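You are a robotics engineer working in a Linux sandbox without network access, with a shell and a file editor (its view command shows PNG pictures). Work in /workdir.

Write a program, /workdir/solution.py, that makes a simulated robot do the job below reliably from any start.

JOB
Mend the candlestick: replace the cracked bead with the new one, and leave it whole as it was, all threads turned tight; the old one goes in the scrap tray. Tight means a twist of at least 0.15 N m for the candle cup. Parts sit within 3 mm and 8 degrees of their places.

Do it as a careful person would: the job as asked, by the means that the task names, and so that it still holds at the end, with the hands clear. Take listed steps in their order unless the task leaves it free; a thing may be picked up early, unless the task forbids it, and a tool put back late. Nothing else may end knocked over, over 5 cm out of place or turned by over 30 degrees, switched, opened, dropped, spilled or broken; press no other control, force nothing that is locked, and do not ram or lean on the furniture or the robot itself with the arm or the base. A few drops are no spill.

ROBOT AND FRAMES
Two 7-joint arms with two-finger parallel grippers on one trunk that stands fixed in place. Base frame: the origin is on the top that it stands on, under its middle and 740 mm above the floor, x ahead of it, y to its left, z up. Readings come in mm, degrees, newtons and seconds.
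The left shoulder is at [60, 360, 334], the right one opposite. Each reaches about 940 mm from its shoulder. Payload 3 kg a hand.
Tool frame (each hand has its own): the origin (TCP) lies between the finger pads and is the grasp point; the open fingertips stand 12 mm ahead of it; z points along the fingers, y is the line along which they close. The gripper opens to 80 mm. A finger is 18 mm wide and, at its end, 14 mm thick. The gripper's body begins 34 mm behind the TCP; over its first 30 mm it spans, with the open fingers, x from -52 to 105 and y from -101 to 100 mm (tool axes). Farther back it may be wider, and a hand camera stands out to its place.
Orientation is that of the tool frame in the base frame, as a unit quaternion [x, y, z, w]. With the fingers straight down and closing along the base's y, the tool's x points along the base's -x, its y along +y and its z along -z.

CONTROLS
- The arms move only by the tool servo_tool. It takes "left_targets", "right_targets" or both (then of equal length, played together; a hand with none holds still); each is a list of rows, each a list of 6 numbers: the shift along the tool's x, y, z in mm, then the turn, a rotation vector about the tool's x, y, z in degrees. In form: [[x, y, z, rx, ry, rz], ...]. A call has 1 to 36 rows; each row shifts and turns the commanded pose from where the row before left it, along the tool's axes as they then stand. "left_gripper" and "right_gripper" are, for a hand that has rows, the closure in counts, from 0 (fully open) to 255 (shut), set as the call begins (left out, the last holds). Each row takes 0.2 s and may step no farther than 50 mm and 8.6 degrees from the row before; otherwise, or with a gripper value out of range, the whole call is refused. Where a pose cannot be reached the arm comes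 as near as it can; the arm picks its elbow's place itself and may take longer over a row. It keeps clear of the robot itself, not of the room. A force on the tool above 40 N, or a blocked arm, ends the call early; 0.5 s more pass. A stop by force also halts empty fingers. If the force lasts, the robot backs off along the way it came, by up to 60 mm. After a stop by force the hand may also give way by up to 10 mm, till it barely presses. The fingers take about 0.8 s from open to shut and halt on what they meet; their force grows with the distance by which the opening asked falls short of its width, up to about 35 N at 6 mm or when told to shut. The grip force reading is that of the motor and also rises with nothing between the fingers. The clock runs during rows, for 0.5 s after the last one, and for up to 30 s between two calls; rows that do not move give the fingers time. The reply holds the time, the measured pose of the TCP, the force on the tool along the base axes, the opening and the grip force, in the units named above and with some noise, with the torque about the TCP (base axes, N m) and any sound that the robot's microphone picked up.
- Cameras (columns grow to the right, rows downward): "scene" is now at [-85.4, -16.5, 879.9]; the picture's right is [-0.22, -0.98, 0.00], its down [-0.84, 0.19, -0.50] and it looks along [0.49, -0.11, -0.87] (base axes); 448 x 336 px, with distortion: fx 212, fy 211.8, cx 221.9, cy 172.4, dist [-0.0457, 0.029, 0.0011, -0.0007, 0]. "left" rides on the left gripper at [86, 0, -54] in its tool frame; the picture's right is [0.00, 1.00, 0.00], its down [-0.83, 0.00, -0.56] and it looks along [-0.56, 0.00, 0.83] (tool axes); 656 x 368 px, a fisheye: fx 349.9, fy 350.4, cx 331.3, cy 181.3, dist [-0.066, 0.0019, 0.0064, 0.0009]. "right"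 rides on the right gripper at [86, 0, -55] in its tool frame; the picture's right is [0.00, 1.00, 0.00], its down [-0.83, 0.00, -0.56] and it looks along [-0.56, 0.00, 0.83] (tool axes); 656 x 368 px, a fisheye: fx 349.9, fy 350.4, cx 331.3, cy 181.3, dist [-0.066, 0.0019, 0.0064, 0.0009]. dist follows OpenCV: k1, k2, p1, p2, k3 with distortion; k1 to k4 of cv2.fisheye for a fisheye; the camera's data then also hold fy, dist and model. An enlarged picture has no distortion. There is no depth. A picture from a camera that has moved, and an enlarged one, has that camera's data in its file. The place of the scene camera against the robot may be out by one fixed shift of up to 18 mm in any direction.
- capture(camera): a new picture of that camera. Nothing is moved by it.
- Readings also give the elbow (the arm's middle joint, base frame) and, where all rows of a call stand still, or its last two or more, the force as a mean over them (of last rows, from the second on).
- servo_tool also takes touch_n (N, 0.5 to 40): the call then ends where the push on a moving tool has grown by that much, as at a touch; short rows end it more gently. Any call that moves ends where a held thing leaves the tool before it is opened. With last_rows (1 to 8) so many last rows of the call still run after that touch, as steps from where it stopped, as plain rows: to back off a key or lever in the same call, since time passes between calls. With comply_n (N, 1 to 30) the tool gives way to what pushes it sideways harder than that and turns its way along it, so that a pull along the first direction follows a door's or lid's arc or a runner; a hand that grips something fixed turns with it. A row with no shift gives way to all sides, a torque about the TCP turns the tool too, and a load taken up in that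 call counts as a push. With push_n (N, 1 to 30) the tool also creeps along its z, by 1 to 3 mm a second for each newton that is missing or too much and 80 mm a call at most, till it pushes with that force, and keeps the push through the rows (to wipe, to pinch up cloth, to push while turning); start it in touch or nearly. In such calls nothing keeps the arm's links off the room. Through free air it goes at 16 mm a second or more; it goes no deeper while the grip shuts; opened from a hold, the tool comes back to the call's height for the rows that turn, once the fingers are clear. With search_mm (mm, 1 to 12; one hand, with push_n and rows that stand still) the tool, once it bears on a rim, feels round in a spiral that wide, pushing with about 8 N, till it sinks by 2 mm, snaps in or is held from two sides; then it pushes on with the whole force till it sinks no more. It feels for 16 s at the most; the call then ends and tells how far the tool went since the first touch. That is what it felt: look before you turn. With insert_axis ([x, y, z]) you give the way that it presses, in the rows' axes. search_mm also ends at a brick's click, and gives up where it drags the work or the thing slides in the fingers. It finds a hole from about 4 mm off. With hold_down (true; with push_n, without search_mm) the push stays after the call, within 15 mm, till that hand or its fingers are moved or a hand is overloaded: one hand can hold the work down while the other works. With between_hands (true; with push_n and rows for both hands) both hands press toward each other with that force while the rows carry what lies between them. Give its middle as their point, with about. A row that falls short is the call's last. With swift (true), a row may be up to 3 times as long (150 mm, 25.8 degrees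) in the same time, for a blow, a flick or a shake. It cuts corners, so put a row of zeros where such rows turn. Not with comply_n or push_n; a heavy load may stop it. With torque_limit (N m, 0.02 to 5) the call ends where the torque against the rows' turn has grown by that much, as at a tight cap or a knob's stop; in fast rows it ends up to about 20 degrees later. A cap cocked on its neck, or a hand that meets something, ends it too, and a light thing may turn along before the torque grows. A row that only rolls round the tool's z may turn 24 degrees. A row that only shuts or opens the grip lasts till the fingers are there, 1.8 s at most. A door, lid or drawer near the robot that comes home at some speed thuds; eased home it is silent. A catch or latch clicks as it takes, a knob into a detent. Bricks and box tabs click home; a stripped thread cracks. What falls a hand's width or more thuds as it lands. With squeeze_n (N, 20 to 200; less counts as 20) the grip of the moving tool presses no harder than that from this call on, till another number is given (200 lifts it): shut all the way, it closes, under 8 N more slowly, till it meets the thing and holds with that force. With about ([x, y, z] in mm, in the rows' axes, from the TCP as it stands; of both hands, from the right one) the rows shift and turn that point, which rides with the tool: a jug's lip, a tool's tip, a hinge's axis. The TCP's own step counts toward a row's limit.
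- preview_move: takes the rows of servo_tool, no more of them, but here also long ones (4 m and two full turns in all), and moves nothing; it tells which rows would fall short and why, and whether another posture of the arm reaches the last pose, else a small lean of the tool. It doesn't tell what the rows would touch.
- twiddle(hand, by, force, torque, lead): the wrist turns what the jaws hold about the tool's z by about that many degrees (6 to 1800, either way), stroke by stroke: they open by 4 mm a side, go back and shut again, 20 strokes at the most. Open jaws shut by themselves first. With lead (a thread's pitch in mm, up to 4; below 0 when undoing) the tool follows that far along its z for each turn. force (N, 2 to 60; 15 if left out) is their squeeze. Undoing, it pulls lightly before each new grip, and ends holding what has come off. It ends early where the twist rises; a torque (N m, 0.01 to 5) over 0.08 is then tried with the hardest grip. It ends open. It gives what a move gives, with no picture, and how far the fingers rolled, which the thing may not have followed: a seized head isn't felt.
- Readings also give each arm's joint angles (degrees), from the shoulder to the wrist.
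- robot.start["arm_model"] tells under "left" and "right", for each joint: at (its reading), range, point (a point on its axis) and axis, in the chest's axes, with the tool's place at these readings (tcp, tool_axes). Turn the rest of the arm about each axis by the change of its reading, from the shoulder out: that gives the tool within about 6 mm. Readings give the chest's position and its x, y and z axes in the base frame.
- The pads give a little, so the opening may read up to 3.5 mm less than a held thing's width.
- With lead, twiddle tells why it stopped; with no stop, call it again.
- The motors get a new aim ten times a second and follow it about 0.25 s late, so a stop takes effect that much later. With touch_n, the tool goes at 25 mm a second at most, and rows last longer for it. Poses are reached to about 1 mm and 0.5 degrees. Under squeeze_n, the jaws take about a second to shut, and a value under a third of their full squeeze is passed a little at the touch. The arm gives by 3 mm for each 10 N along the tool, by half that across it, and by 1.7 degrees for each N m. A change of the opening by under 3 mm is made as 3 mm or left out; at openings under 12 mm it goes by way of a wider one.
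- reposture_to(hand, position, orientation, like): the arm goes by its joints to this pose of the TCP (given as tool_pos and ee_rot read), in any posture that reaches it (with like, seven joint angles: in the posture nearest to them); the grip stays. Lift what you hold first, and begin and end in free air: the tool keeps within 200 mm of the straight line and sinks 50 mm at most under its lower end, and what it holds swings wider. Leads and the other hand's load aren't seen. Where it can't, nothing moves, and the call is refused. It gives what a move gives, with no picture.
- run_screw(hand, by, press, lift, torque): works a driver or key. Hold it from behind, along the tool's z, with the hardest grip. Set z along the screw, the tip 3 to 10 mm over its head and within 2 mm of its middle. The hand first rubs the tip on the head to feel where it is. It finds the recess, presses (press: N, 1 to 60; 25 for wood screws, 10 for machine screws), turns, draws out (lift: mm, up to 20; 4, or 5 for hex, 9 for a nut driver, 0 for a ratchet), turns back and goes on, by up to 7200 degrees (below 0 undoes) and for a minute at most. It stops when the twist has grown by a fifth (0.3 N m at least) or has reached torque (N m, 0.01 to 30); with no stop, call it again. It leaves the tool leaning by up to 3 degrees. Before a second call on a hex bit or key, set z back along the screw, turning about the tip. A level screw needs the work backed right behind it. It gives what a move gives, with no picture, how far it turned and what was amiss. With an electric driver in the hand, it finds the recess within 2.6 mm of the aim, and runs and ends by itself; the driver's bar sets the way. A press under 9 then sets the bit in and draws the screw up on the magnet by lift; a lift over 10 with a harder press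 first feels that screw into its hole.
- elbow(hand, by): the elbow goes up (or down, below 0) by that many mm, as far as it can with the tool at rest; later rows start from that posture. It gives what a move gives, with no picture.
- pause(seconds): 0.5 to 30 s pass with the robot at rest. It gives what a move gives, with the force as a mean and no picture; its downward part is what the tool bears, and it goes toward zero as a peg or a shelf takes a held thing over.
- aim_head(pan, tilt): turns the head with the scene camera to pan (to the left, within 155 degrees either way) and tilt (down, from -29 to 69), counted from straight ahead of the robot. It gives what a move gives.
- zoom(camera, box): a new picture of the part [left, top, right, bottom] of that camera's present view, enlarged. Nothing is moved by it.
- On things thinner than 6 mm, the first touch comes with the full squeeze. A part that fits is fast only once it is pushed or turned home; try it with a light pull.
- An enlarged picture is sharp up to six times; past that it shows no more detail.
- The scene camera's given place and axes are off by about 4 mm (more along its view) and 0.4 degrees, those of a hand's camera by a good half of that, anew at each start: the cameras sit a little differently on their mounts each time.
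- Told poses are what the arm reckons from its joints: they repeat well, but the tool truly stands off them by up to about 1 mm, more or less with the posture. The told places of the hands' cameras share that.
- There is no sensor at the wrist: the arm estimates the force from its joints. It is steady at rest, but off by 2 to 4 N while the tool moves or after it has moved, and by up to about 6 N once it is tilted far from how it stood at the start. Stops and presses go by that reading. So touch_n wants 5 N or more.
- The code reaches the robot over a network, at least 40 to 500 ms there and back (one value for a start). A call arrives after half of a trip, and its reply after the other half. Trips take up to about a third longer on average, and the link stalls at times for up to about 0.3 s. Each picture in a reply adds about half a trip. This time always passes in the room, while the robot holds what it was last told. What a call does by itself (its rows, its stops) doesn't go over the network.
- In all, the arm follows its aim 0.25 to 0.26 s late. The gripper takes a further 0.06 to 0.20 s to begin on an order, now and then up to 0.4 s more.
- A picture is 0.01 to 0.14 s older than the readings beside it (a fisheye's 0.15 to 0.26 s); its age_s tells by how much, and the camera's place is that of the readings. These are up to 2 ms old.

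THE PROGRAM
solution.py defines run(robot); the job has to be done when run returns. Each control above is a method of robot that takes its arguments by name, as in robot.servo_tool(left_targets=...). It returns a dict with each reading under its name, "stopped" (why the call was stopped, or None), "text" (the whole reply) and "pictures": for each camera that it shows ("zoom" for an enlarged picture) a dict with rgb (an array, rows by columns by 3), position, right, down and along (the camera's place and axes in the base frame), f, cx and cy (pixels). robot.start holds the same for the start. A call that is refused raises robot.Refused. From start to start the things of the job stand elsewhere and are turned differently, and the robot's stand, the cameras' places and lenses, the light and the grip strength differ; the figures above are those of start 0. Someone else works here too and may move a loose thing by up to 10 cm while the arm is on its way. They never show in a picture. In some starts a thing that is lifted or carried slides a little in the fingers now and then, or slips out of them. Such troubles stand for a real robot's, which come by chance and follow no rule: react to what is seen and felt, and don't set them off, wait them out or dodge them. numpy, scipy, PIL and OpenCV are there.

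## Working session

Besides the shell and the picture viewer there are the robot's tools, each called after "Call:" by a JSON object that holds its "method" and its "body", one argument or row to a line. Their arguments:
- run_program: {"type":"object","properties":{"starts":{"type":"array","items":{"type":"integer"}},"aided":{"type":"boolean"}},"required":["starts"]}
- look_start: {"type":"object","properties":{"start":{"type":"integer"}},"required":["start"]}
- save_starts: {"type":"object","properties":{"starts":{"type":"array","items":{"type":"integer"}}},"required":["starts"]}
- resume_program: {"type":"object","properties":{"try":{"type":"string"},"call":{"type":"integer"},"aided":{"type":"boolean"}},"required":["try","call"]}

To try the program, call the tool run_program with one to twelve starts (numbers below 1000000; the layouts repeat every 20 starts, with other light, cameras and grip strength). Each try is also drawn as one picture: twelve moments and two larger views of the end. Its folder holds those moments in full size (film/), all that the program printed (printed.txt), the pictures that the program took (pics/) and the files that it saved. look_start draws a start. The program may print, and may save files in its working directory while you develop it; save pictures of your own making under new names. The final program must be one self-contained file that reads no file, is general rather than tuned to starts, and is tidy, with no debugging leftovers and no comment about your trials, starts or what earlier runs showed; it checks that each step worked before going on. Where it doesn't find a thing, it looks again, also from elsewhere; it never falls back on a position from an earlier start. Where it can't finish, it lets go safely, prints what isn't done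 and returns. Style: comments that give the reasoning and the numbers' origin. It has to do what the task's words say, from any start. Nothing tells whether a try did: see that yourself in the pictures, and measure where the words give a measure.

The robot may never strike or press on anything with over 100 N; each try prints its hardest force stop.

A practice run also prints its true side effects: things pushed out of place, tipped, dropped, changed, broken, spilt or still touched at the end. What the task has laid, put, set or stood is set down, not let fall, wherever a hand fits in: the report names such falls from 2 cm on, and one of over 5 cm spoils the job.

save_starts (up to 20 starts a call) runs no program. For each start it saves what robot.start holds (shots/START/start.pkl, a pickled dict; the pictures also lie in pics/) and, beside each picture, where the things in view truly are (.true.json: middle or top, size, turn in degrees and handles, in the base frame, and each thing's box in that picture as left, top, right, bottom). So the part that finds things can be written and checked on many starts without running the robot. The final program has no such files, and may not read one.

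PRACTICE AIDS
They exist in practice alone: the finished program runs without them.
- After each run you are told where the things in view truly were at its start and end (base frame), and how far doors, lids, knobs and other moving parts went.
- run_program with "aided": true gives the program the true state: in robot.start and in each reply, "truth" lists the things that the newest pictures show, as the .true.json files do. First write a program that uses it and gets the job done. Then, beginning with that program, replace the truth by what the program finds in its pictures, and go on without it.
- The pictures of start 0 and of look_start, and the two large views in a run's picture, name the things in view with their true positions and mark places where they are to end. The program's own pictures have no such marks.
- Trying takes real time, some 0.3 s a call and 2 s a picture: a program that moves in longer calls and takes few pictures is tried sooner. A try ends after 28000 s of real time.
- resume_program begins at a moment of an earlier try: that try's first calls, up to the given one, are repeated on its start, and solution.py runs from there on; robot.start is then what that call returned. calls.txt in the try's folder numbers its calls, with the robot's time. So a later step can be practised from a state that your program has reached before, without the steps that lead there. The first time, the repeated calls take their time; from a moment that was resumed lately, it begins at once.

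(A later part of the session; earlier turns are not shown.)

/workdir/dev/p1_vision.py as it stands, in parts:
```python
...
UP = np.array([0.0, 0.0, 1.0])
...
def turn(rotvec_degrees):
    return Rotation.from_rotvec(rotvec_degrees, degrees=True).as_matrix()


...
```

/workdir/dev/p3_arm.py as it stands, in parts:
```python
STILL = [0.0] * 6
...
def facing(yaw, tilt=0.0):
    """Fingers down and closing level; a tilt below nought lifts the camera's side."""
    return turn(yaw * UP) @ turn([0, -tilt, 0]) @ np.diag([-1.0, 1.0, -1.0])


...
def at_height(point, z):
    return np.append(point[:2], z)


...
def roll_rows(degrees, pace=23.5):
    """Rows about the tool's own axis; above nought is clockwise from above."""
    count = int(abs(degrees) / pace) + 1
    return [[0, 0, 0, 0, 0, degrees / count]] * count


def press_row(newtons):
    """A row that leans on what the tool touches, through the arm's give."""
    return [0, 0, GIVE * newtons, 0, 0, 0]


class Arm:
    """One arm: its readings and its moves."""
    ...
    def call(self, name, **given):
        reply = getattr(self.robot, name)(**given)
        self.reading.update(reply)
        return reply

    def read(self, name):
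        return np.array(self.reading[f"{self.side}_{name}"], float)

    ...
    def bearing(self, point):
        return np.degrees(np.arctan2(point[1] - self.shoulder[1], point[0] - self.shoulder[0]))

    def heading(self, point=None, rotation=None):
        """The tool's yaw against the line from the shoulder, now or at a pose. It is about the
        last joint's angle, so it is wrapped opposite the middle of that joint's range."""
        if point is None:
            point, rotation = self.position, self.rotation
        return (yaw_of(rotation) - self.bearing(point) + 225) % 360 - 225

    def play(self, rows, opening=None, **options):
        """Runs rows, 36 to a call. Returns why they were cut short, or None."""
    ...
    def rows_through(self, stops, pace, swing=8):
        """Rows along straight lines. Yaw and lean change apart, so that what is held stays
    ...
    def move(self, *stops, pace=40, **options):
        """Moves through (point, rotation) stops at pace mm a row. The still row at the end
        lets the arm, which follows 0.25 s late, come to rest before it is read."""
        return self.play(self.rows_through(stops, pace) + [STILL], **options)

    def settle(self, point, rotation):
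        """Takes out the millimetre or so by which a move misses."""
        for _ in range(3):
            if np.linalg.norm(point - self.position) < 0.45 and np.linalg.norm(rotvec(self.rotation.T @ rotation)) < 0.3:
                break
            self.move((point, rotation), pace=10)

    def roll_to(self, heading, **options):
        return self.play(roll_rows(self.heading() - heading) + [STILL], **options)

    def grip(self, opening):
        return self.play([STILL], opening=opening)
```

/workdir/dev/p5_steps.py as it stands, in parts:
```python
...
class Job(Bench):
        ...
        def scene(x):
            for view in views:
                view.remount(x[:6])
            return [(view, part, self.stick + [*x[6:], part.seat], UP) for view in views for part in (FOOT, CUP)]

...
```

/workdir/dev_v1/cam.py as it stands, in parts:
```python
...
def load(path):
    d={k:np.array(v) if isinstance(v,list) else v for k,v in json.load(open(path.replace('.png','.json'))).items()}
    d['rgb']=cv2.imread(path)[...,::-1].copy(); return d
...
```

View /tmp/s3.png

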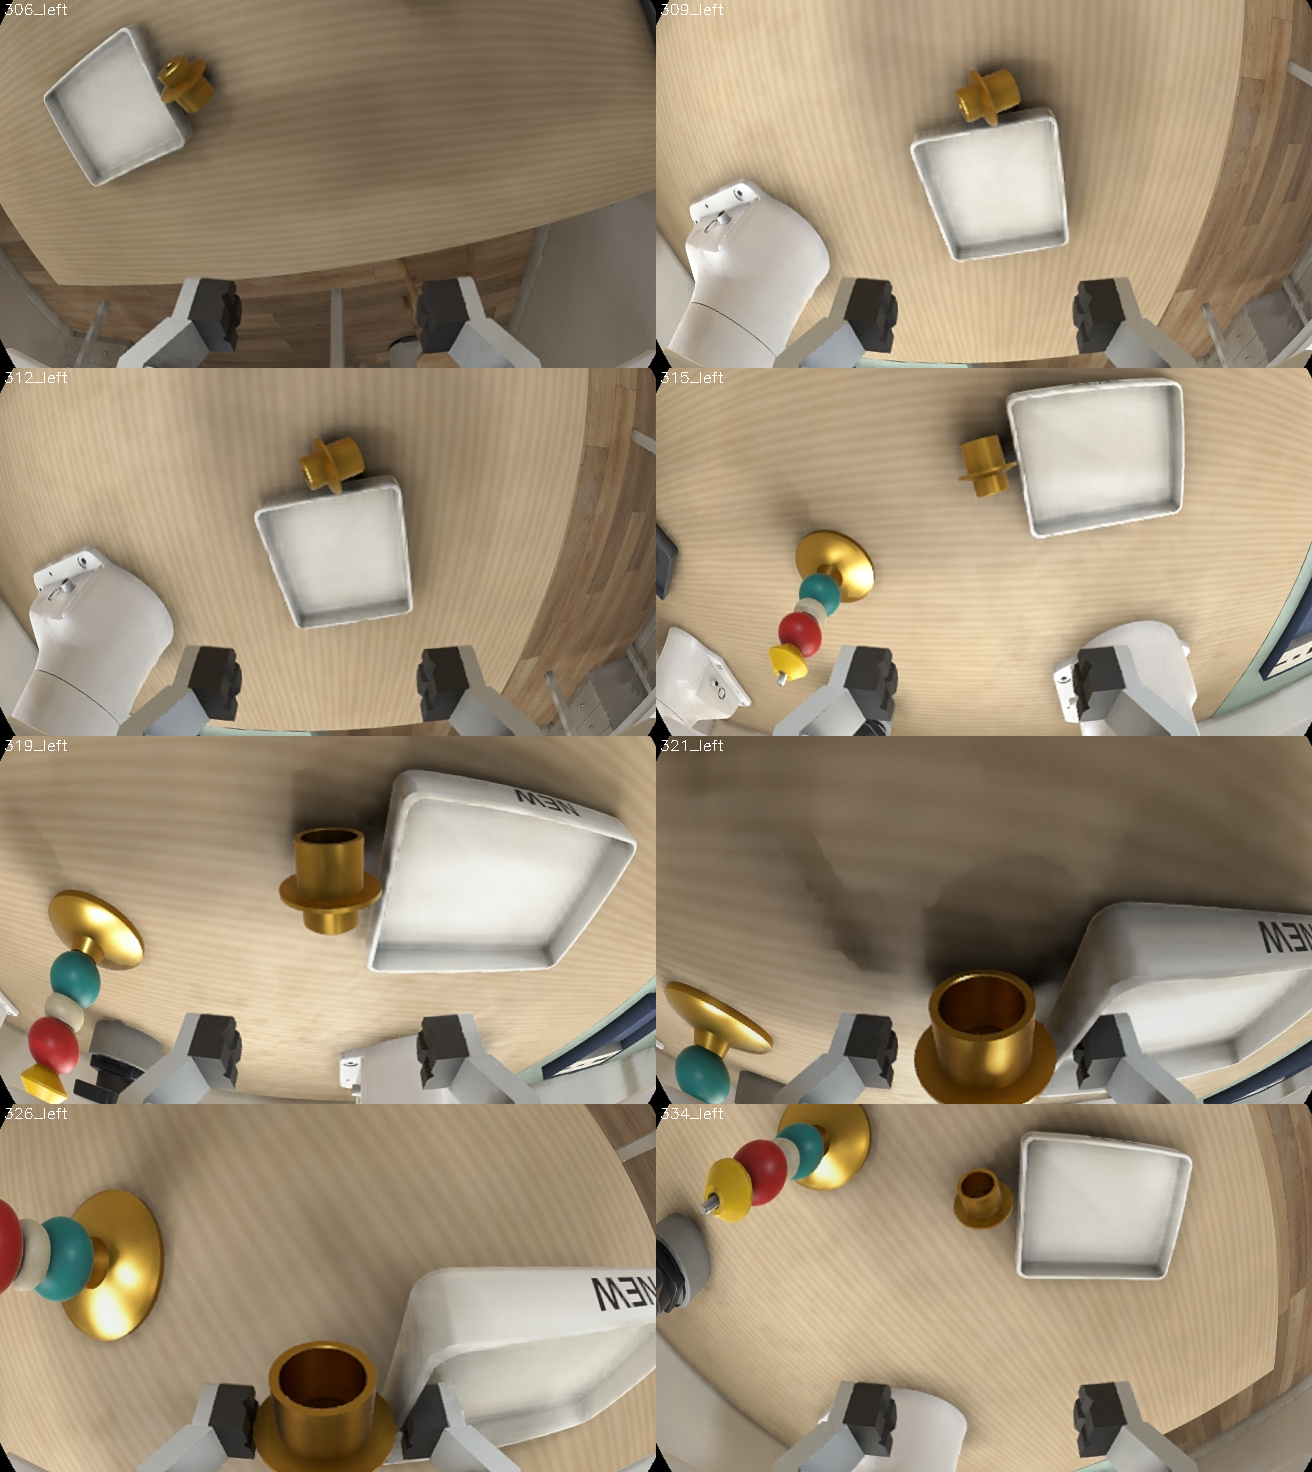

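```bash
cd /workdir
grep veto runs/013_start3/log.txt | sed 's/||.*//' | cut -d' ' -f3- | sed 's/[0-9.]\+/N/g' | sort | uniq -c | sort -rn | head; grep veto runs/013_start3/log.txt | head -3 | cut -c1-200
python3 - <<'EOF'
import pickle,json,glob,numpy as np
s=pickle.load(open('shots/17/start.pkl','rb'))
for k,v in s['arm_model']['right'].items(): print(k,v)
for i in range(20):
    T={x['name']:x for x in json.load(open(glob.glob(f'shots/{i}/pics/*scene.true.json')[0]))if 'centre' in x} if True else None
    out=[]
    for n in ('candlestick foot','new bead'):
        c=np.array(T[n]['centre'][:2])-[60,-360]; out.append(f"{n[:4]} r{np.hypot(*c):.0f} b{np.degrees(np.arctan2(c[1],c[0])):.0f}")
    c=np.array(T['scrap tray']['centre'][:2])-[60,360]; out.append(f"scrap r{np.hypot(*c):.0f} b{np.degrees(np.arctan2(c[1],c[0])):.0f}")
    c=np.array(T['candlestick foot']['centre'][:2]); out.append(f"mast {np.hypot(*c):.0f} left {np.hypot(*(c-[60,360])):.0f}")
    print(i,*out)
EOF
```

```text
     13 veto : row N, N, N, N, N (row N: the arm would meet the robot's body; short by N mm and N degrees; no cle 
     11 veto : row N (row N: the arm would meet the robot's body; short by N mm and N degrees; no clear posture  
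      7 veto : row N, N, N, N (row N: the arm would meet the robot's body; short by N mm and N degrees; no clear 
      6 veto : row N (row N: the arm would meet the robot's body; short by N mm and N degrees; no clear postur 
      2 veto : row N, N, N, N, N, N (row N: joint N, N at its end (N is at the shoulder); short by N mm and N 
      2 veto : row N, N, N, N, N (row N: the arm would meet the robot's body; short by N mm and N degrees; no cl 
      2 veto : row N, N, N, N, N (row N: the arm would meet the robot's body; short by N mm and N degrees; no c 
      2 veto : row N, N, N, N (row N: the arm would meet the robot's body; short by N mm and N degrees; no clea 
      2 veto : row N, N, N, N (row N: the arm would meet the robot's body; short by N mm and N degrees; no cl 
      2 veto : row N, N, N, N (row N: the arm would meet the robot's body; short by N mm and N degrees; no  
146 229.2 veto : row 8 (row 8: the arm would meet the robot's body; short by 17.0 mm and 0.0 degrees; no clear posture  || F[235,-57,70]y143 C[361,-110,19]y44 Y[280,70,12]y149 K[235,-58,193]y135 N[323
147 229.2 veto : row 8 (row 8: the arm would meet the robot's body; short by 17.0 mm and 0.0 degrees; no clear posture  || F[235,-57,70]y143 C[361,-110,19]y44 Y[280,70,12]y149 K[235,-58,193]y135 N[323
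148 229.2 veto : row 8 (row 8: the arm would meet the robot's body; short by 17.0 mm and 0.0 degrees; no clear posture  || F[235,-57,70]y143 C[361,-110,19]y44 Y[280,70,12]y149 K[235,-58,193]y135 N[323
at [-13.99, -32.09, -1.29, 141.47, -0.75, 70.67, -14.88]
range [[-164.0, 164.0], [-99.0, 99.0], [-164.0, 164.0], [6.0, 174.0], [-164.0, 164.0], [-33.0, 179.0], [-209.0, 119.0]]
point [[60.0, -360.0, 0.0], [60.0, -360.0, 0.0], [-102.9, -319.4, 267.8], [-35.5, -338.1, 311.6], [340.8, -438.9, 261.9], [340.8, -438.9, 261.9], [425.8, -461.5, 154.8]]
axis [[0.0, 0.0, 1.0], [0.2418, 0.9703, 0.0], [-0.5155, 0.1284, 0.8472], [0.2602, 0.9655, 0.012], [0.9118, -0.2417, -0.3319], [0.2561, 0.9667, -0.0004], [-0.001, -0.0001, -1.0]]
slides [False, False, False, False, False, False, False]
tcp [425.7, -461.5, 54.8]
tool_axes [[-1.0, -0.0008, 0.001], [-0.0008, 1.0, -0.0001], [-0.001, -0.0001, -1.0]]Traceback (most recent call last):
  File "<stdin>", line 8, in <module>
KeyError: 'candlestick foot'
```

```bash
cd /workdir && python3 - <<'EOF'
import pickle,json,glob,numpy as np
for i in range(20):
    T={}
    for f in glob.glob(f'shots/{i}/pics/*.true.json'):
        j=json.load(open(f))
        if i==0: print(type(j), str(j)[:300])
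        j=j if isinstance(j,list) else j.get('things') or j.get('truth')
        T.update({x['name']:x for x in j if 'centre' in x})
    out=[]
    st=[v for k,v in T.items() if k in('candlestick foot','large teal bead','candle cup')]
    if not st: print(i,T.keys()); continue
    for n,v in (('stick',st[0]),('new',T.get('new bead'))):
        if not v: continue
        c=np.array(v['centre'][:2])-[60,-360]; out.append(f"{n} r{np.hypot(*c):.0f} b{np.degrees(np.arctan2(c[1],c[0])):.0f}")
    if 'scrap tray' in T:
        c=np.array(T['scrap tray']['centre'][:2])-[60,360]; out.append(f"scrap r{np.hypot(*c):.0f} b{np.degrees(np.arctan2(c[1],c[0])):.0f}")
    c=np.array(st[0]['centre'][:2]); out.append(f"mast {np.hypot(*c):.0f} left {np.hypot(*(c-[60,360])):.0f}")
    print(i,*out)
EOF
```

```text
<class 'dict'> {'time_s': 0.0, 'things': [{'name': 'candlestick foot', 'centre': [407.0, -84.0, 70.0], 'size': [84.0, 84.0, 139.0], 'yaw': 126.0, 'tilt': 0, 'foot_top_z': [0.0, 139.0], 'box': [204, 164, 221, 179]}, {'name': 'large teal bead', 'centre': [407.0, -84.0, 41.0], 'size': [42.0, 42.0, 34.0], 'yaw': 126.0
<class 'dict'> {'time_s': 0.0, 'things': [{'name': 'candlestick foot', 'centre': [407.0, -84.0, 70.0], 'size': [84.0, 84.0, 139.0], 'yaw': 126.0, 'tilt': 0, 'foot_top_z': [0.0, 139.0], 'box': [464, -134, 552, -52]}, {'name': 'large teal bead', 'centre': [407.0, -84.0, 41.0], 'size': [42.0, 42.0, 34.0], 'yaw': 126.
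<class 'dict'> {'time_s': 0.0, 'things': [{'name': 'candlestick foot', 'centre': [407.0, -84.0, 70.0], 'size': [84.0, 84.0, 139.0], 'yaw': 126.0, 'tilt': 0, 'foot_top_z': [0.0, 139.0], 'box': [41, -157, 144, -57]}, {'name': 'large teal bead', 'centre': [407.0, -84.0, 41.0], 'size': [42.0, 42.0, 34.0], 'yaw': 126.0
0 stick r443 b38 new r246 b13 scrap r429 b-35 mast 416 left 564
1 stick r356 b56 new r246 b12 scrap r329 b-46 mast 265 left 467
2 stick r360 b63 new r308 b24 scrap r246 b-43 mast 225 left 431
3 stick r355 b61 new r270 b13 mast 236 left 443
4 stick r399 b56 new r196 b4 mast 283 left 447
5 stick r320 b59 new r264 b7 mast 240 left 474
6 stick r342 b64 new r217 b35 mast 215 left 438
7 stick r347 b50 new r318 b9 scrap r301 b-44 mast 301 left 508
8 stick r294 b51 new r295 b8 scrap r359 b-37 mast 276 left 523
9 stick r409 b48 new r236 b-0 mast 339 left 498
10 stick r380 b70 new r256 b14 scrap r327 b-33 mast 193 left 388
11 stick r410 b38 new r264 b17 scrap r301 b-31 mast 399 left 570
12 stick r237 b46 new r228 b1 mast 294 left 574
13 stick r364 b36 new r292 b6 scrap r326 b-31 mast 383 left 584
14 stick r441 b45 new r296 b11 scrap r303 b-40 mast 372 left 510
15 stick r379 b47 new r273 b0 scrap r412 b-36 mast 326 left 510
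16 stick r256 b64 new r282 b18 mast 218 left 504
17 stick r213 b41 new r336 b10 mast 313 left 603
18 stick r350 b49 new r267 b8 scrap r379 b-34 mast 304 left 509
19 stick r324 b53 new r219 b5 scrap r349 b-30 mast 273 left 499
```

```bash
cd /workdir && cat > dev/x1.py <<'EOF'


def run(robot):
    T = {x["name"]: x for x in robot.start["truth"] if "centre" in x}
    left, right = Arm(robot, "left"), Arm(robot, "right")
    def show(tag):
        print(tag, left.reading["time_s"], right.reading["time_s"], "L", left.read("joint angles"), left.read("elbow"), "R", right.read("joint angles"), right.read("elbow"), right.position, flush=True)
    show("start")
    b = 45
    goal = at_height(right.shoulder + turn(-50 * UP) @ [430, 0, 0], 430)
    r = right.call("reposture_to", hand="right", position=goal.tolist(), orientation=Rotation.from_matrix(facing(-50)).as_quat().tolist(), like=[b, 0, -50 - b, 115, 0, 65, 0])
    print(r["text"][:400]); show("parked")
    def spot(rr, bb):
        return at_height(right.shoulder + turn(bb * UP) @ [rr, 0, 0], 0)
    def table(place, zs, tilt=0, ahead=0):
        out = ""
        for h in range(-180, 91, 30):
            R = facing(left.bearing(place) + h, tilt)
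            rows = np.array(left.rows_through([(at_height(place, z) - ahead * R[:, 2], R) for z in zs], 90, 24)).tolist()
            rep = robot.preview_move(left_targets=rows)
            t = rep["text"]
            out += "." if "fall short" not in t else "O" if "other arm" in t else "B" if "body" in t else "J"
        return out, rep
    s = spot(213, 41)
    left.move((at_height(s + [60, 60, 0], 300), facing(left.bearing(s) - 45))); show("over")
    for rr, bb in ((213, 41), (190, 45), (175, 45), (237, 46), (256, 64), (213, 65)):
        p = spot(rr, bb)
        print(rr, bb, table(p, (195,))[0], table(p, (161,))[0], table(p, (195, 90), -50, 4)[0], flush=True)
    for rr, bb in ((196, 4), (217, 35), (228, 1)):
        p = spot(rr, bb)
        o, rep = table(p, (195, 26))
        print("tray", rr, bb, o, flush=True)
    print(rep.keys(), rep["text"])
    for name, kw in (("pause", dict(seconds=0.5)), ("pause", dict(seconds=3)), ("servo_tool", dict(left_targets=[STILL] * 10))):
        v = np.array([left.call(name, **kw)["left_torque"] for _ in range(12)])
        print(name, kw.get("seconds"), v.mean(0).round(3), v.std(0).round(3), left.reading["time_s"])
    p = np.array([330, -60, 250.0])
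    left.move((p, facing(left.bearing(p) + 90))); show("h90")
    for k in range(3):
        left.move((p + [0, 150, 0], facing(left.bearing(p + [0, 150, 0]) + 90)), (p, facing(left.bearing(p) + 90))); show("wander")
    r = left.call("elbow", hand="left", by=200); print(r["text"][:200]); show("elbow")
    left.roll_to(-45); show("h-45")
    r = left.call("elbow", hand="left", by=200); print(r["text"][:200]); show("elbow")
    r = left.call("elbow", hand="left", by=200); print(r["text"][:200]); show("elbow")
    for k in range(2):
        left.roll_to(-180); show("h-180")
        left.roll_to(90); show("h90")
    robot.capture(camera="scene")
EOF
cat dev/p1_vision.py dev/p3_arm.py dev/x1.py > solution.py
```

```text
(no output)
```

Call:
{"method": "run_program", "body": {
  "starts": [17],
  "aided": true
}}

```text
start 17: the program ran to its end; ended at 211 s after 261 calls; force stops 0; side effects: none; picture: runs/014_start17/film.png
truly, at the start (base frame, mm): candlestick foot middle [222.0, -221.0, 70.0], turned 136.0 degrees; large teal bead middle [222.0, -221.0, 41.0], turned 136.0 degrees; large cream bead middle [222.0, -221.0, 66.0], turned 136.0 degrees; new bead middle [391.0, -300.0, 20.0], turned 112.0 degrees; large yellow bead middle [222.0, -221.0, 118.0], turned 136.0 degrees; candle cup middle [222.0, -221.0, 149.0], turned 136.0 degrees; cracked bead middle [222.0, -221.0, 90.0], turned 136.0 degrees; scrap top [326.0, 195.0, 4.0], turned 119.0 degrees; spares tray middle [391.0, -300.0, 11.0], turned 112.0 degrees
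truly, at the end (base frame, mm): candlestick foot middle [222.0, -221.0, 70.0], turned 136.0 degrees; large teal bead middle [222.0, -221.0, 41.0], turned 136.0 degrees; new bead middle [391.0, -300.0, 20.0], turned 112.0 degrees; candle cup middle [222.0, -221.0, 149.0], turned 136.0 degrees; cracked bead middle [222.0, -221.0, 90.0], turned 136.0 degrees; scrap top [326.0, 195.0, 4.0], turned 119.0 degrees; spares tray middle [391.0, -300.0, 11.0], turned 112.0 degrees; scrap tray middle [326.0, 195.0, 11.0], turned 119.0 degrees
.1  20.9 134.    1.2  48.1  89.5] [ 95.  297.  652.9] R [ 16.2 -42.2 -50.3 126.4 -31.3  84.5  27.7] [ -89.  -469.1  603.8] [ 336.5 -690.   430.3]
wander 189.1 2.3 L [ 34.7  -2.4  22.6 134.2   1.2  48.   88.9] [ 93.9 298.1 653. ] R [ 16.2 -42.2 -50.3 126.4 -31.3  84.5  27.7] [ -89.  -469.1  603.8] [ 336.5 -690.   430.3]
wander 191.7 2.3 L [ 35.6  -2.5  21.6 134.4   1.1  47.5  89.1] [ 93.9 299.3 653.2] R [ 16.2 -42.2 -50.3 126.4 -31.3  84.5  27.7] [ -89.  -469.1  603.8] [ 336.5 -690.   430.3]
time_s: 192.8
left_tool_pos: [330.3, -59.9, 250.2]
left_ee_rot: [-0.281, 0.96, -0.004, 0.002]
left_wrist_force: [-1.2, 1.5, -0.4]
left_torque: [-0.17, -0.08, -0.14]
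left_gripper_width: 80.0
left_grip_
elbow 192.8 2.3 L [ 35.6  -2.5  21.6 134.5   1.2  47.4  89.1] [ 93.  299.2 653. ] R [ 16.2 -42.2 -50.3 126.4 -31.3  84.5  27.7] [ -89.  -469.1  603.8] [ 336.5 -690.   430.3]
h-45 195.1 2.3 L [ 37.7  -2.4  19.5 134.4   1.1  47.5 -46. ] [ 94.1 299.1 653. ] R [ 16.2 -42.2 -50.3 126.4 -31.3  84.5  27.7] [ -89.  -469.1  603.8] [ 336.5 -690.   430.3]
time_s: 196.2
left_tool_pos: [330.3, -60.1, 250.4]
left_ee_rot: [0.778, 0.628, -0.001, 0.003]
left_wrist_force: [0.3, 0.9, -0.6]
left_torque: [-0.17, 0.07, -0.09]
left_gripper_width: 80.0
left_grip_fo
elbow 196.2 2.3 L [ 37.7  -2.4  19.5 134.4   1.1  47.5 -45.8] [ 94.1 299.1 653. ] R [ 16.2 -42.2 -50.3 126.4 -31.3  84.5  27.7] [ -89.  -469.1  603.8] [ 336.5 -690.   430.3]
time_s: 197.3
left_tool_pos: [330.3, -60.1, 250.4]
left_ee_rot: [0.778, 0.628, -0.001, 0.003]
left_wrist_force: [0.2, 0.8, -0.6]
left_torque: [-0.18, 0.06, -0.1]
left_gripper_width: 80.0
left_grip_for
elbow 197.3 2.3 L [ 37.7  -2.4  19.5 134.4   1.1  47.5 -45.8] [ 94.1 299.1 653. ] R [ 16.2 -42.2 -50.3 126.4 -31.3  84.5  27.7] [ -89.  -469.1  603.8] [ 336.5 -690.   430.3]
h-180 199.6 2.3 L [  39.8   -2.3   17.4  134.3    1.    47.5 -181.1] [ 95.1 299.1 653.1] R [ 16.2 -42.2 -50.3 126.4 -31.3  84.5  27.7] [ -89.  -469.1  603.8] [ 336.5 -690.   430.3]
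h90 203.0 2.3 L [ 32.4  -2.3  24.7 134.2   1.3  47.9  89.3] [ 94.  298.1 652.9] R [ 16.2 -42.2 -50.3 126.4 -31.3  84.5  27.7] [ -89.  -469.1  603.8] [ 336.5 -690.   430.3]
h-180 206.5 2.3 L [  37.3   -2.4   19.8  134.4    1.    47.6 -181. ] [ 93.9 299.  653. ] R [ 16.2 -42.2 -50.3 126.4 -31.3  84.5  27.7] [ -89.  -469.1  603.8] [ 336.5 -690.   430.3]
h90 210.0 2.3 L [ 30.4  -2.5  26.9 134.3   1.   47.7  89.4] [ 93.1 297.1 652.8] R [ 16.2 -42.2 -50.3 126.4 -31.3  84.5  27.7] [ -89.  -469.1  603.8] [ 336.5 -690.   430.3]
```

```bash
cd /workdir && head -45 runs/014_start17/printed.txt | cut -c1-330
```

```text
start 0.0 0.0 L [33.5 17.3  7.  96.1 -2.2 66.6 41. ] [198.1 256.9 610.9] R [-14.  -32.1  -1.3 141.5  -0.8  70.7 -14.9] [ -36.1 -337.9  646. ] [ 425.5 -461.6  388.9]
time_s: 2.3
left_tool_pos: [557.5, -52.2, 328.3]
left_ee_rot: [0.0, 1.0, -0.001, 0.001]
left_wrist_force: [-0.3, 0.1, 0.1]
left_torque: [0.0, -0.01, -0.02]
left_gripper_width: 80.0
left_grip_force: 0.2
left_joint angles: [33.5, 17.3, 7.0, 96.1, -2.2, 66.6, 41.0]
left_elbow: [198.1, 256.0, 611.2]
right_tool_pos: [336.5, -690.0, 430.3]
right_ee_rot: [0.423, 0.906, 0.0, 0.0]
right_wrist_force: [0.0, 
parked 0.0 2.3 L [33.5 17.3  7.  96.1 -2.2 66.6 41. ] [198.1 256.9 610.9] R [ 16.2 -42.2 -50.3 126.4 -31.3  84.5  27.7] [ -89.  -469.1  603.8] [ 336.5 -690.   430.3]
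over 6.3 2.3 L [ 40.4   5.3  27.3 117.6  -3.2  57.8 -50.5] [112.9 264.9 642.1] R [ 16.2 -42.2 -50.3 126.4 -31.3  84.5  27.7] [ -89.  -469.1  603.8] [ 336.5 -690.   430.3]
213 41 .......... .......... ..OOOOB...
190 45 .......... .......... .BOOOOOB..
175 45 .......... .......... .BOOOOOB..
237 46 .......... .......... ...OOO....
256 64 .......... .......... ...OOO....
213 65 .......... .......... ...OOOOB..
tray 196 4 B....BB.BB
tray 217 35 ..........
tray 228 1 ..........
dict_keys(['stopped', 'text', 'every row is in reach', 'truth', 'pictures']) every row is in reach
pause 0.5 [-0.094 -0.077 -0.113] [0.01  0.012 0.014] 98.0
pause 3 [-0.087 -0.076 -0.111] [0.014 0.011 0.014] 144.3
servo_tool None [-0.097 -0.064 -0.114] [0.013 0.011 0.013] 178.8
h90 183.8 2.3 L [ 35.3  -2.2  21.9 134.2   1.2  47.9  89.2] [ 95. 298. 653.] R [ 16.2 -42.2 -50.3 126.4 -31.3  84.5  27.7] [ -89.  -469.1  603.8] [ 336.5 -690.   430.3]
wander 186.4 2.3 L [ 36.3  -2.1  20.9 134.    1.2  48.1  89.5] [ 95.  297.  652.9] R [ 16.2 -42.2 -50.3 126.4 -31.3  84.5  27.7] [ -89.  -469.1  603.8] [ 336.5 -690.   430.3]
wander 189.1 2.3 L [ 34.7  -2.4  22.6 134.2   1.2  48.   88.9] [ 93.9 298.1 653. ] R [ 16.2 -42.2 -50.3 126.4 -31.3  84.5  27.7] [ -89.  -469.1  603.8] [ 336.5 -690.   430.3]
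wander 191.7 2.3 L [ 35.6  -2.5  21.6 134.4   1.1  47.5  89.1] [ 93.9 299.3 653.2] R [ 16.2 -42.2 -50.3 126.4 -31.3  84.5  27.7] [ -89.  -469.1  603.8] [ 336.5 -690.   430.3]
time_s: 192.8
left_tool_pos: [330.3, -59.9, 250.2]
left_ee_rot: [-0.281, 0.96, -0.004, 0.002]
left_wrist_force: [-1.2, 1.5, -0.4]
left_torque: [-0.17, -0.08, -0.14]
left_gripper_width: 80.0
left_grip_
elbow 192.8 2.3 L [ 35.6  -2.5  21.6 134.5   1.2  47.4  89.1] [ 93.  299.2 653. ] R [ 16.2 -42.2 -50.3 126.4 -31.3  84.5  27.7] [ -89.  -469.1  603.8] [ 336.5 -690.   430.3]
h-45 195.1 2.3 L [ 37.7  -2.4  19.5 134.4   1.1  47.5 -46. ] [ 94.1 299.1 653. ] R [ 16.2 -42.2 -50.3 126.4 -31.3  84.5  27.7] [ -89.  -469.1  603.8] [ 336.5 -690.   430.3]
time_s: 196.2
left_tool_pos: [330.3, -60.1, 250.4]
left_ee_rot: [0.778, 0.628, -0.001, 0.003]
left_wrist_force: [0.3, 0.9, -0.6]
```

View /workdir/runs/014_start17/film.png

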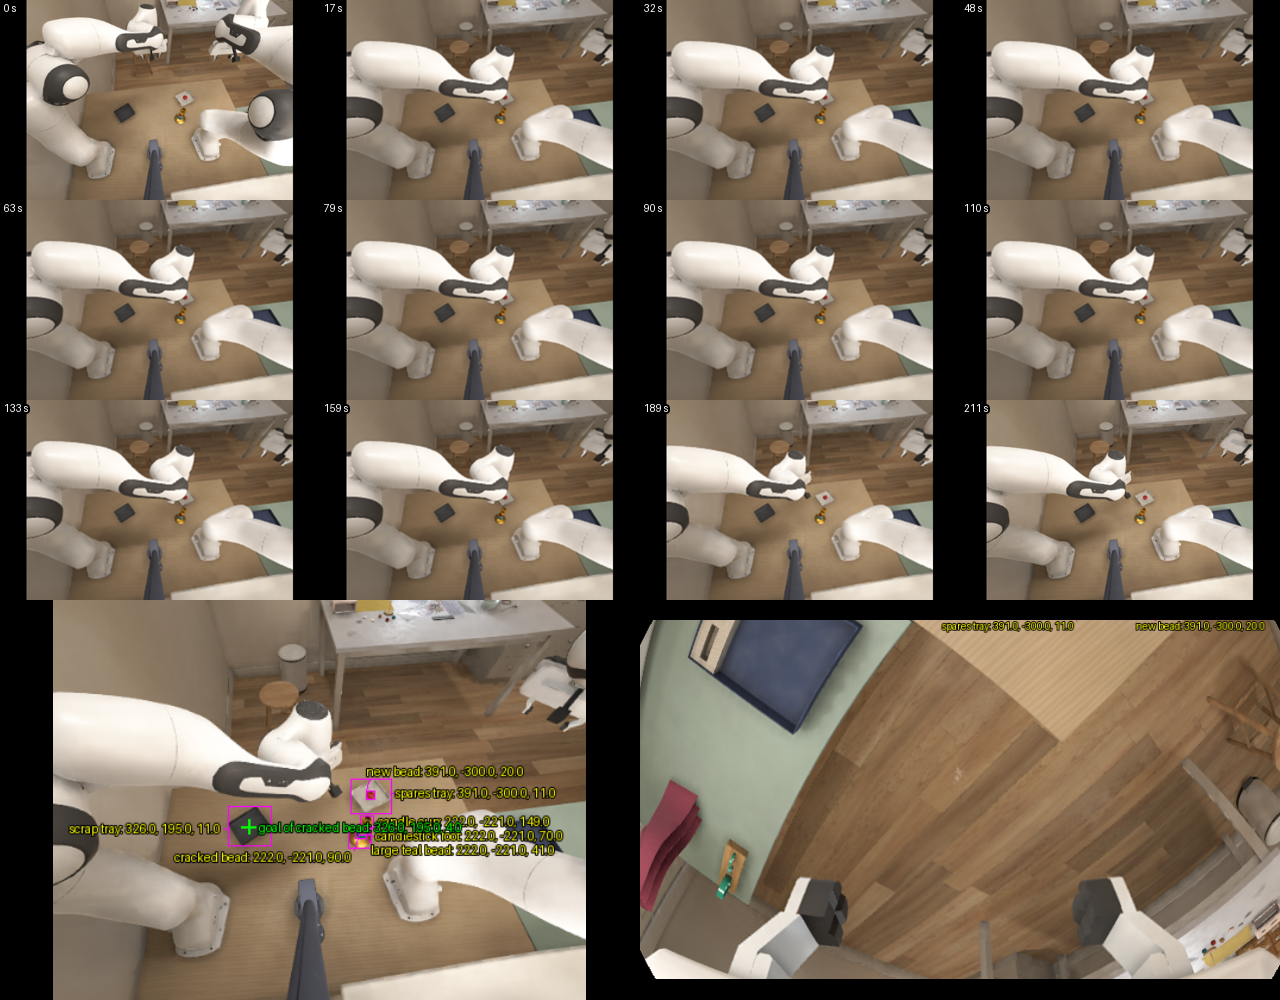

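```bash
cd /workdir && cat > dev/x2.py <<'EOF'


def run(robot):
    T = {x["name"]: x for x in robot.start["truth"] if "centre" in x}
    left, right = Arm(robot, "left"), Arm(robot, "right")
    model = robot.start["arm_model"]["right"]
    angles = [35, -20, -80, 95, -20, 85, 0]
    point, rotation = right.position - robot.start["chest position"], right.rotation
    for at, pivot, axis, goal in list(zip(model["at"], model["point"], model["axis"], angles))[::-1]:
        swing = turn(np.multiply(axis, goal - at))
        point, rotation = pivot + swing @ (point - pivot), swing @ rotation
    right.call("reposture_to", hand="right", position=(point + robot.start["chest position"]).tolist(), orientation=Rotation.from_matrix(rotation).as_quat().tolist(), like=angles)
    print("R", right.read("joint angles"), right.read("elbow"), right.position, right.rotation[:, 2])
    def truth():
        T = {x["name"]: x for x in left.reading["truth"] if "centre" in x}
        F, C = T["candlestick foot"], T["candle cup"]
        return f"F{F['centre']} y{F['yaw']} t{F['tilt']} rel {(C['yaw'] - F['yaw'] + 180) % 360 - 180}"
    def show(tag):
        print(tag, left.reading["time_s"], left.position, f"h{left.heading():.1f}", left.read("wrist_force"), left.read("torque"), truth(), (left.reading["stopped"] or "")[:60], flush=True)
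    left.call("capture", camera="scene")
    T = {x["name"]: x for x in left.reading["truth"] if "centre" in x}
    s = np.array(T["candlestick foot"]["centre"])
    R = facing(left.bearing(s) - 60)
    left.move((at_height(s, 300), R), (at_height(s, 195), R), opening=56)
    left.call("capture", camera="left")
    left.move((at_height(s, 161), R), pace=8); left.settle(at_height(s, 161), R); show("open")
    left.grip(0); show("grip")
    left.play([press_row(26), STILL]); show("press")
    left.play(roll_rows(-70, 8) + [STILL]); show("loosened")
    left.play([press_row(-26), STILL]); show("unpress")
    left.grip(56); show("open")
    for mode in ("plain", "push_n"):
        T = {x["name"]: x for x in left.reading["truth"] if "centre" in x}
        s = np.array(T["candlestick foot"]["centre"])
        R = facing(left.bearing(s) + 30)
        left.move((at_height(s, 161), R)); left.settle(at_height(s, 161), R); show("open")
        left.grip(0); show("grip")
        kw = {} if mode == "plain" else dict(push_n=26)
        if kw: left.play([STILL] * 4, **kw)
        else: left.play([press_row(26), STILL])
        show("press")
        left.call("pause", seconds=0.5); show("  pause")
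        for k in range(14):
            left.play([[0, 0, 0, 0, 0, 6], STILL], **kw); show(mode)
            left.call("pause", seconds=0.5); print("     pause", left.read("wrist_force"), left.read("torque"))
        left.play(roll_rows(-70, 8) + [STILL], **kw); show("loosened")
        left.play([press_row(-26), STILL]); show("unpress")
        left.grip(56); show("open")
    left.move((at_height(s, 260), left.rotation))
EOF
cat dev/p1_vision.py dev/p3_arm.py dev/x2.py > solution.py
```

```text
(no output)
```

Call:
{"method": "run_program", "body": {
  "starts": [3,17],
  "aided": true
}}

```text
start 3: the program ran to its end; ended at 132 s after 89 calls; force stops 0; side effects: none; picture: runs/015_start3/film.png
truly, at the start (base frame, mm): candlestick foot middle [231.0, -49.0, 70.0], turned 119.0 degrees; large teal bead middle [231.0, -49.0, 41.0], turned 119.0 degrees; large cream bead middle [231.0, -49.0, 66.0], turned 119.0 degrees; new bead middle [323.0, -297.0, 20.0], turned 97.0 degrees; candle cup middle [231.0, -49.0, 149.0], turned 119.0 degrees; cracked bead middle [231.0, -49.0, 90.0], turned 119.0 degrees; scrap top [289.0, 270.0, 4.0], turned 124.0 degrees; spares tray middle [323.0, -297.0, 11.0], turned 97.0 degrees
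truly, at the end (base frame, mm): candlestick foot middle [232.0, -49.0, 70.0], turned 118.0 degrees; large teal bead middle [232.0, -49.0, 41.0], turned 117.0 degrees; large cream bead middle [232.0, -49.0, 66.0], turned 117.0 degrees; new bead middle [323.0, -297.0, 20.0], turned 97.0 degrees; large yellow bead middle [232.0, -49.0, 118.0], turned 115.0 degrees; candle cup middle [232.0, -49.0, 149.0], turned 161.0 degrees; cracked bead middle [232.0, -49.0, 90.0], turned 116.0 degrees; spares tray middle [323.0, -297.0, 11.0], turned 97.0 degrees; scrap tray middle [289.0, 270.0, 11.0], turned 124.0 degrees
 [230.6 -48.6 159.2] h18.1 [-2.2  6.9 24.8] [ 0.32 -0.25 -0.13] F[230.0, -48.0, 70.0] y120.0 t0 rel 42.0 
     pause [-2.   6.5 24.7] [ 0.33 -0.24 -0.16]
push_n 93.4 [230.6 -48.6 159.1] h12.1 [-0.5  3.4 24. ] [ 0.27  0.07 -0.11] F[230.0, -48.0, 70.0] y120.0 t0 rel 36.0 
     pause [-0.4  3.4 24.2] [ 0.25  0.07 -0.13]
push_n 96.0 [230.5 -48.9 159.2] h6.0 [-3.5  6.4 24.7] [-0.12 -0.01 -0.29] F[230.0, -48.0, 70.0] y120.0 t0 rel 30.0 
     pause [-3.6  6.5 24.8] [-0.11  0.01 -0.31]
push_n 98.6 [230.5 -49.  159.2] h0.2 [-3.8  3.4 25.3] [ 0.05  0.2  -0.19] F[230.0, -48.0, 70.0] y120.0 t0 rel 24.0 
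     pause [-3.7  3.3 25.3] [ 0.07  0.21 -0.2 ]
push_n 101.3 [230.5 -49.1 159.2] h-6.0 [-4.7  3.5 26.3] [ 0.04  0.15 -0.27] F[231.0, -48.0, 70.0] y120.0 t0 rel 18.0 
     pause [-4.4  3.5 26.4] [ 0.06  0.14 -0.29]
push_n 103.9 [230.6 -49.2 159.1] h-11.8 [-4.8  3.7 26.5] [-0.06 -0.13 -0.12] F[231.0, -48.0, 70.0] y120.0 t0 rel 12.0 
     pause [-4.7  3.7 26.7] [-0.07 -0.11 -0.14]
push_n 106.5 [230.6 -49.3 159.1] h-17.8 [-4.6  4.7 26.7] [-0.33 -0.15 -0.08] F[231.0, -48.0, 70.0] y120.0 t0 rel 6.0 
     pause [-4.1  4.3 26.3] [-0.32 -0.14 -0.11]
push_n 109.1 [230.6 -49.4 159.1] h-23.9 [-4.2  3.9 25.5] [-0.14 -0.04  0.01] F[231.0, -49.0, 70.0] y120.0 t0 rel 0.0 
     pause [-3.9  3.8 25.4] [-0.14 -0.03 -0.01]
push_n 111.7 [230.6 -49.4 159.1] h-29.7 [-1.1  4.1 24.9] [ 0.01  0.06 -0.09] F[231.0, -49.0, 70.0] y120.0 t0 rel -6.0 
     pause [-1.   4.5 25.3] [ 0.01  0.03 -0.16]
push_n 114.3 [230.7 -49.6 159.2] h-35.3 [-1.3  4.3 24.6] [ 0.19  0.16 -0.06] F[231.0, -49.0, 70.0] y119.0 t0 rel -10.0 
     pause [-3.9  4.9 25.4] [-0.03  0.12 -0.13]
push_n 117.0 [230.8 -49.7 159.2] h-41.3 [-1.5  3.5 25.2] [0.16 0.06 0.05] F[231.0, -49.0, 70.0] y119.0 t0 rel -16.0 
     pause [-1.1  4.1 25.6] [ 0.21 -0.01  0.  ]
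push_n 119.8 [231.6 -49.9 159.3] h-47.1 [-1.3  5.4 28.4] [-0.01  0.06  0.02] F[232.0, -49.0, 70.0] y118.0 t0 rel -21.0 
     pause [-1.2  5.8 28.9] [-0.04  0.04 -0.17]
push_n 122.4 [231.6 -49.9 159.3] h-52.9 [-1.   0.7 25. ] [ 0.09 -0.08  0.35] F[232.0, -49.0, 70.0] y118.0 t0 rel -26.0 
     pause [-0.9  0.8 25.3] [ 0.12 -0.07  0.21]
loosened 126.5 [232.4 -50.  159.3] h16.1 [ 2.   1.  24.2] [-0.12  0.1  -0.2 ] F[232.0, -49.0, 70.0] y118.0 t0 rel 43.0 
unpress 127.8 [231.9 -49.1 159.5] h16.3 [ 4.3 -2.3  7. ] [-0.3   0.02 -0.13] F[232.0, -49.0, 70.0] y118.0 t0 rel 43.0 
open 129.7 [232.2 -49.2 159.3] h16.3 [1.1 0.2 0.3] [-0.17 -0.07 -0.09] F[232.0, -49.0, 70.0] y118.0 t0 rel 43.0

start 17: the program ran to its end; ended at 127 s after 88 calls; force stops 0; side effects: none; picture: runs/015_start17/film.png
truly, at the start (base frame, mm): candlestick foot middle [222.0, -221.0, 70.0], turned 136.0 degrees; large teal bead middle [222.0, -221.0, 41.0], turned 136.0 degrees; large cream bead middle [222.0, -221.0, 66.0], turned 136.0 degrees; new bead middle [391.0, -300.0, 20.0], turned 112.0 degrees; large yellow bead middle [222.0, -221.0, 118.0], turned 136.0 degrees; candle cup middle [222.0, -221.0, 149.0], turned 136.0 degrees; cracked bead middle [222.0, -221.0, 90.0], turned 136.0 degrees; scrap top [326.0, 195.0, 4.0], turned 119.0 degrees; spares tray middle [391.0, -300.0, 11.0], turned 112.0 degrees
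truly, at the end (base frame, mm): candlestick foot middle [224.0, -222.0, 70.0], turned 134.0 degrees; large teal bead middle [224.0, -222.0, 41.0], turned 133.0 degrees; large cream bead middle [224.0, -222.0, 66.0], turned 133.0 degrees; new bead middle [391.0, -300.0, 20.0], turned 112.0 degrees; large yellow bead middle [224.0, -222.0, 118.0], turned 131.0 degrees; candle cup middle [224.0, -222.0, 149.0], turned -175.0 degrees; cracked bead middle [224.0, -222.0, 90.0], turned 132.0 degrees; scrap top [326.0, 195.0, 4.0], turned 119.0 degrees; spares tray middle [391.0, -300.0, 11.0], turned 112.0 degrees
F[223.0, -221.0, 70.0] y134.0 t0 rel 50.0 
     pause [-4.8  6.3 25.8] [-0.06  0.03  0.04]
push_n 88.9 [ 222.8 -222.2  160.5] h11.9 [-4.7  6.5 25.4] [-0.15 -0.01  0.04] F[223.0, -221.0, 70.0] y134.0 t0 rel 44.0 
     pause [-4.8  6.4 25.4] [-0.18 -0.03  0.03]
push_n 91.5 [ 222.8 -222.3  160.4] h5.7 [-4.8  7.2 27.4] [-0.01 -0.02 -0.05] F[223.0, -221.0, 70.0] y134.0 t0 rel 38.0 
     pause [-4.6  6.9 27.2] [ 0.   -0.02 -0.03]
push_n 94.2 [ 222.8 -222.3  160.3] h-0.3 [-5.5  5.4 25.2] [-0.11 -0.18 -0.09] F[223.0, -222.0, 70.0] y134.0 t0 rel 32.0 
     pause [-5.5  5.1 25.1] [-0.08 -0.17 -0.11]
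push_n 96.9 [ 222.8 -222.4  160.4] h-6.2 [-4.6  6.4 26.6] [-0.32  0.05 -0.14] F[223.0, -222.0, 70.0] y134.0 t0 rel 27.0 
     pause [-4.5  6.1 26.6] [-0.31  0.09 -0.18]
push_n 99.5 [ 222.8 -222.5  160.3] h-12.3 [-5.2  5.9 26.1] [-0.12  0.13 -0.13] F[223.0, -222.0, 70.0] y134.0 t0 rel 20.0 
     pause [-5.1  5.9 26.1] [-0.11  0.13 -0.14]
push_n 102.1 [ 222.9 -222.7  160.3] h-18.1 [-4.4  6.3 25.4] [-0.37  0.23 -0.14] F[223.0, -222.0, 70.0] y134.0 t0 rel 15.0 
     pause [-4.2  6.2 25.4] [-0.37  0.2  -0.18]
push_n 104.7 [ 222.9 -222.7  160.1] h-24.4 [-2.1  4.5 25.2] [-0.03  0.28 -0.04] F[223.0, -222.0, 70.0] y134.0 t0 rel 8.0 
     pause [-2.2  5.1 26.1] [ 0.01  0.31 -0.08]
push_n 107.2 [ 222.9 -222.8  160. ] h-30.0 [-2.3  6.3 28.3] [-0.15  0.22  0.  ] F[223.0, -222.0, 70.0] y134.0 t0 rel 3.0 
     pause [-2.4  6.1 28.2] [-0.14  0.09 -0.04]
push_n 109.8 [ 223.  -222.9  159.9] h-36.1 [-2.9  4.7 25.6] [-0.2   0.1   0.05] F[223.0, -222.0, 70.0] y134.0 t0 rel -3.0 
     pause [-2.7  4.5 25.8] [-0.17  0.11 -0.01]
push_n 112.5 [ 223.  -223.   159.9] h-42.1 [-1.4  5.9 25.6] [-0.28  0.15  0.07] F[223.0, -222.0, 70.0] y134.0 t0 rel -9.0 
     pause [-1.7  6.7 26.5] [-0.27  0.12  0.  ]
push_n 115.0 [ 223.  -223.1  159.7] h-48.0 [-1.1  5.2 26.7] [-0.21  0.34  0.06] F[223.0, -222.0, 70.0] y134.0 t0 rel -15.0 
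     pause [-1.   5.5 27.1] [-0.23  0.31 -0.01]
push_n 117.6 [ 222.9 -223.4  159.2] h-53.6 [-2.   2.2 24.6] [-0.06  0.17  0.39] F[223.0, -222.0, 70.0] y134.0 t0 rel -18.0 
     pause [-1.9  1.8 24.6] [-0.07  0.14  0.35]
loosened 121.8 [ 223.7 -223.5  159.2] h15.5 [-4.2  5.3 26.7] [-0.17 -0.23 -0.04] F[224.0, -222.0, 70.0] y134.0 t0 rel 51.0 
unpress 123.1 [ 223.7 -222.5  159.2] h15.5 [ 0.2 -2.3 11.1] [-0.28  0.02 -0.11] F[224.0, -222.0, 70.0] y134.0 t0 rel 51.0 
open 124.9 [ 223.6 -222.4  159.1] h15.5 [-0.7 -0.4 -1. ] [-0.18  0.02 -0.13] F[224.0, -222.0, 70.0] y134.0 t0 rel 51.0
```

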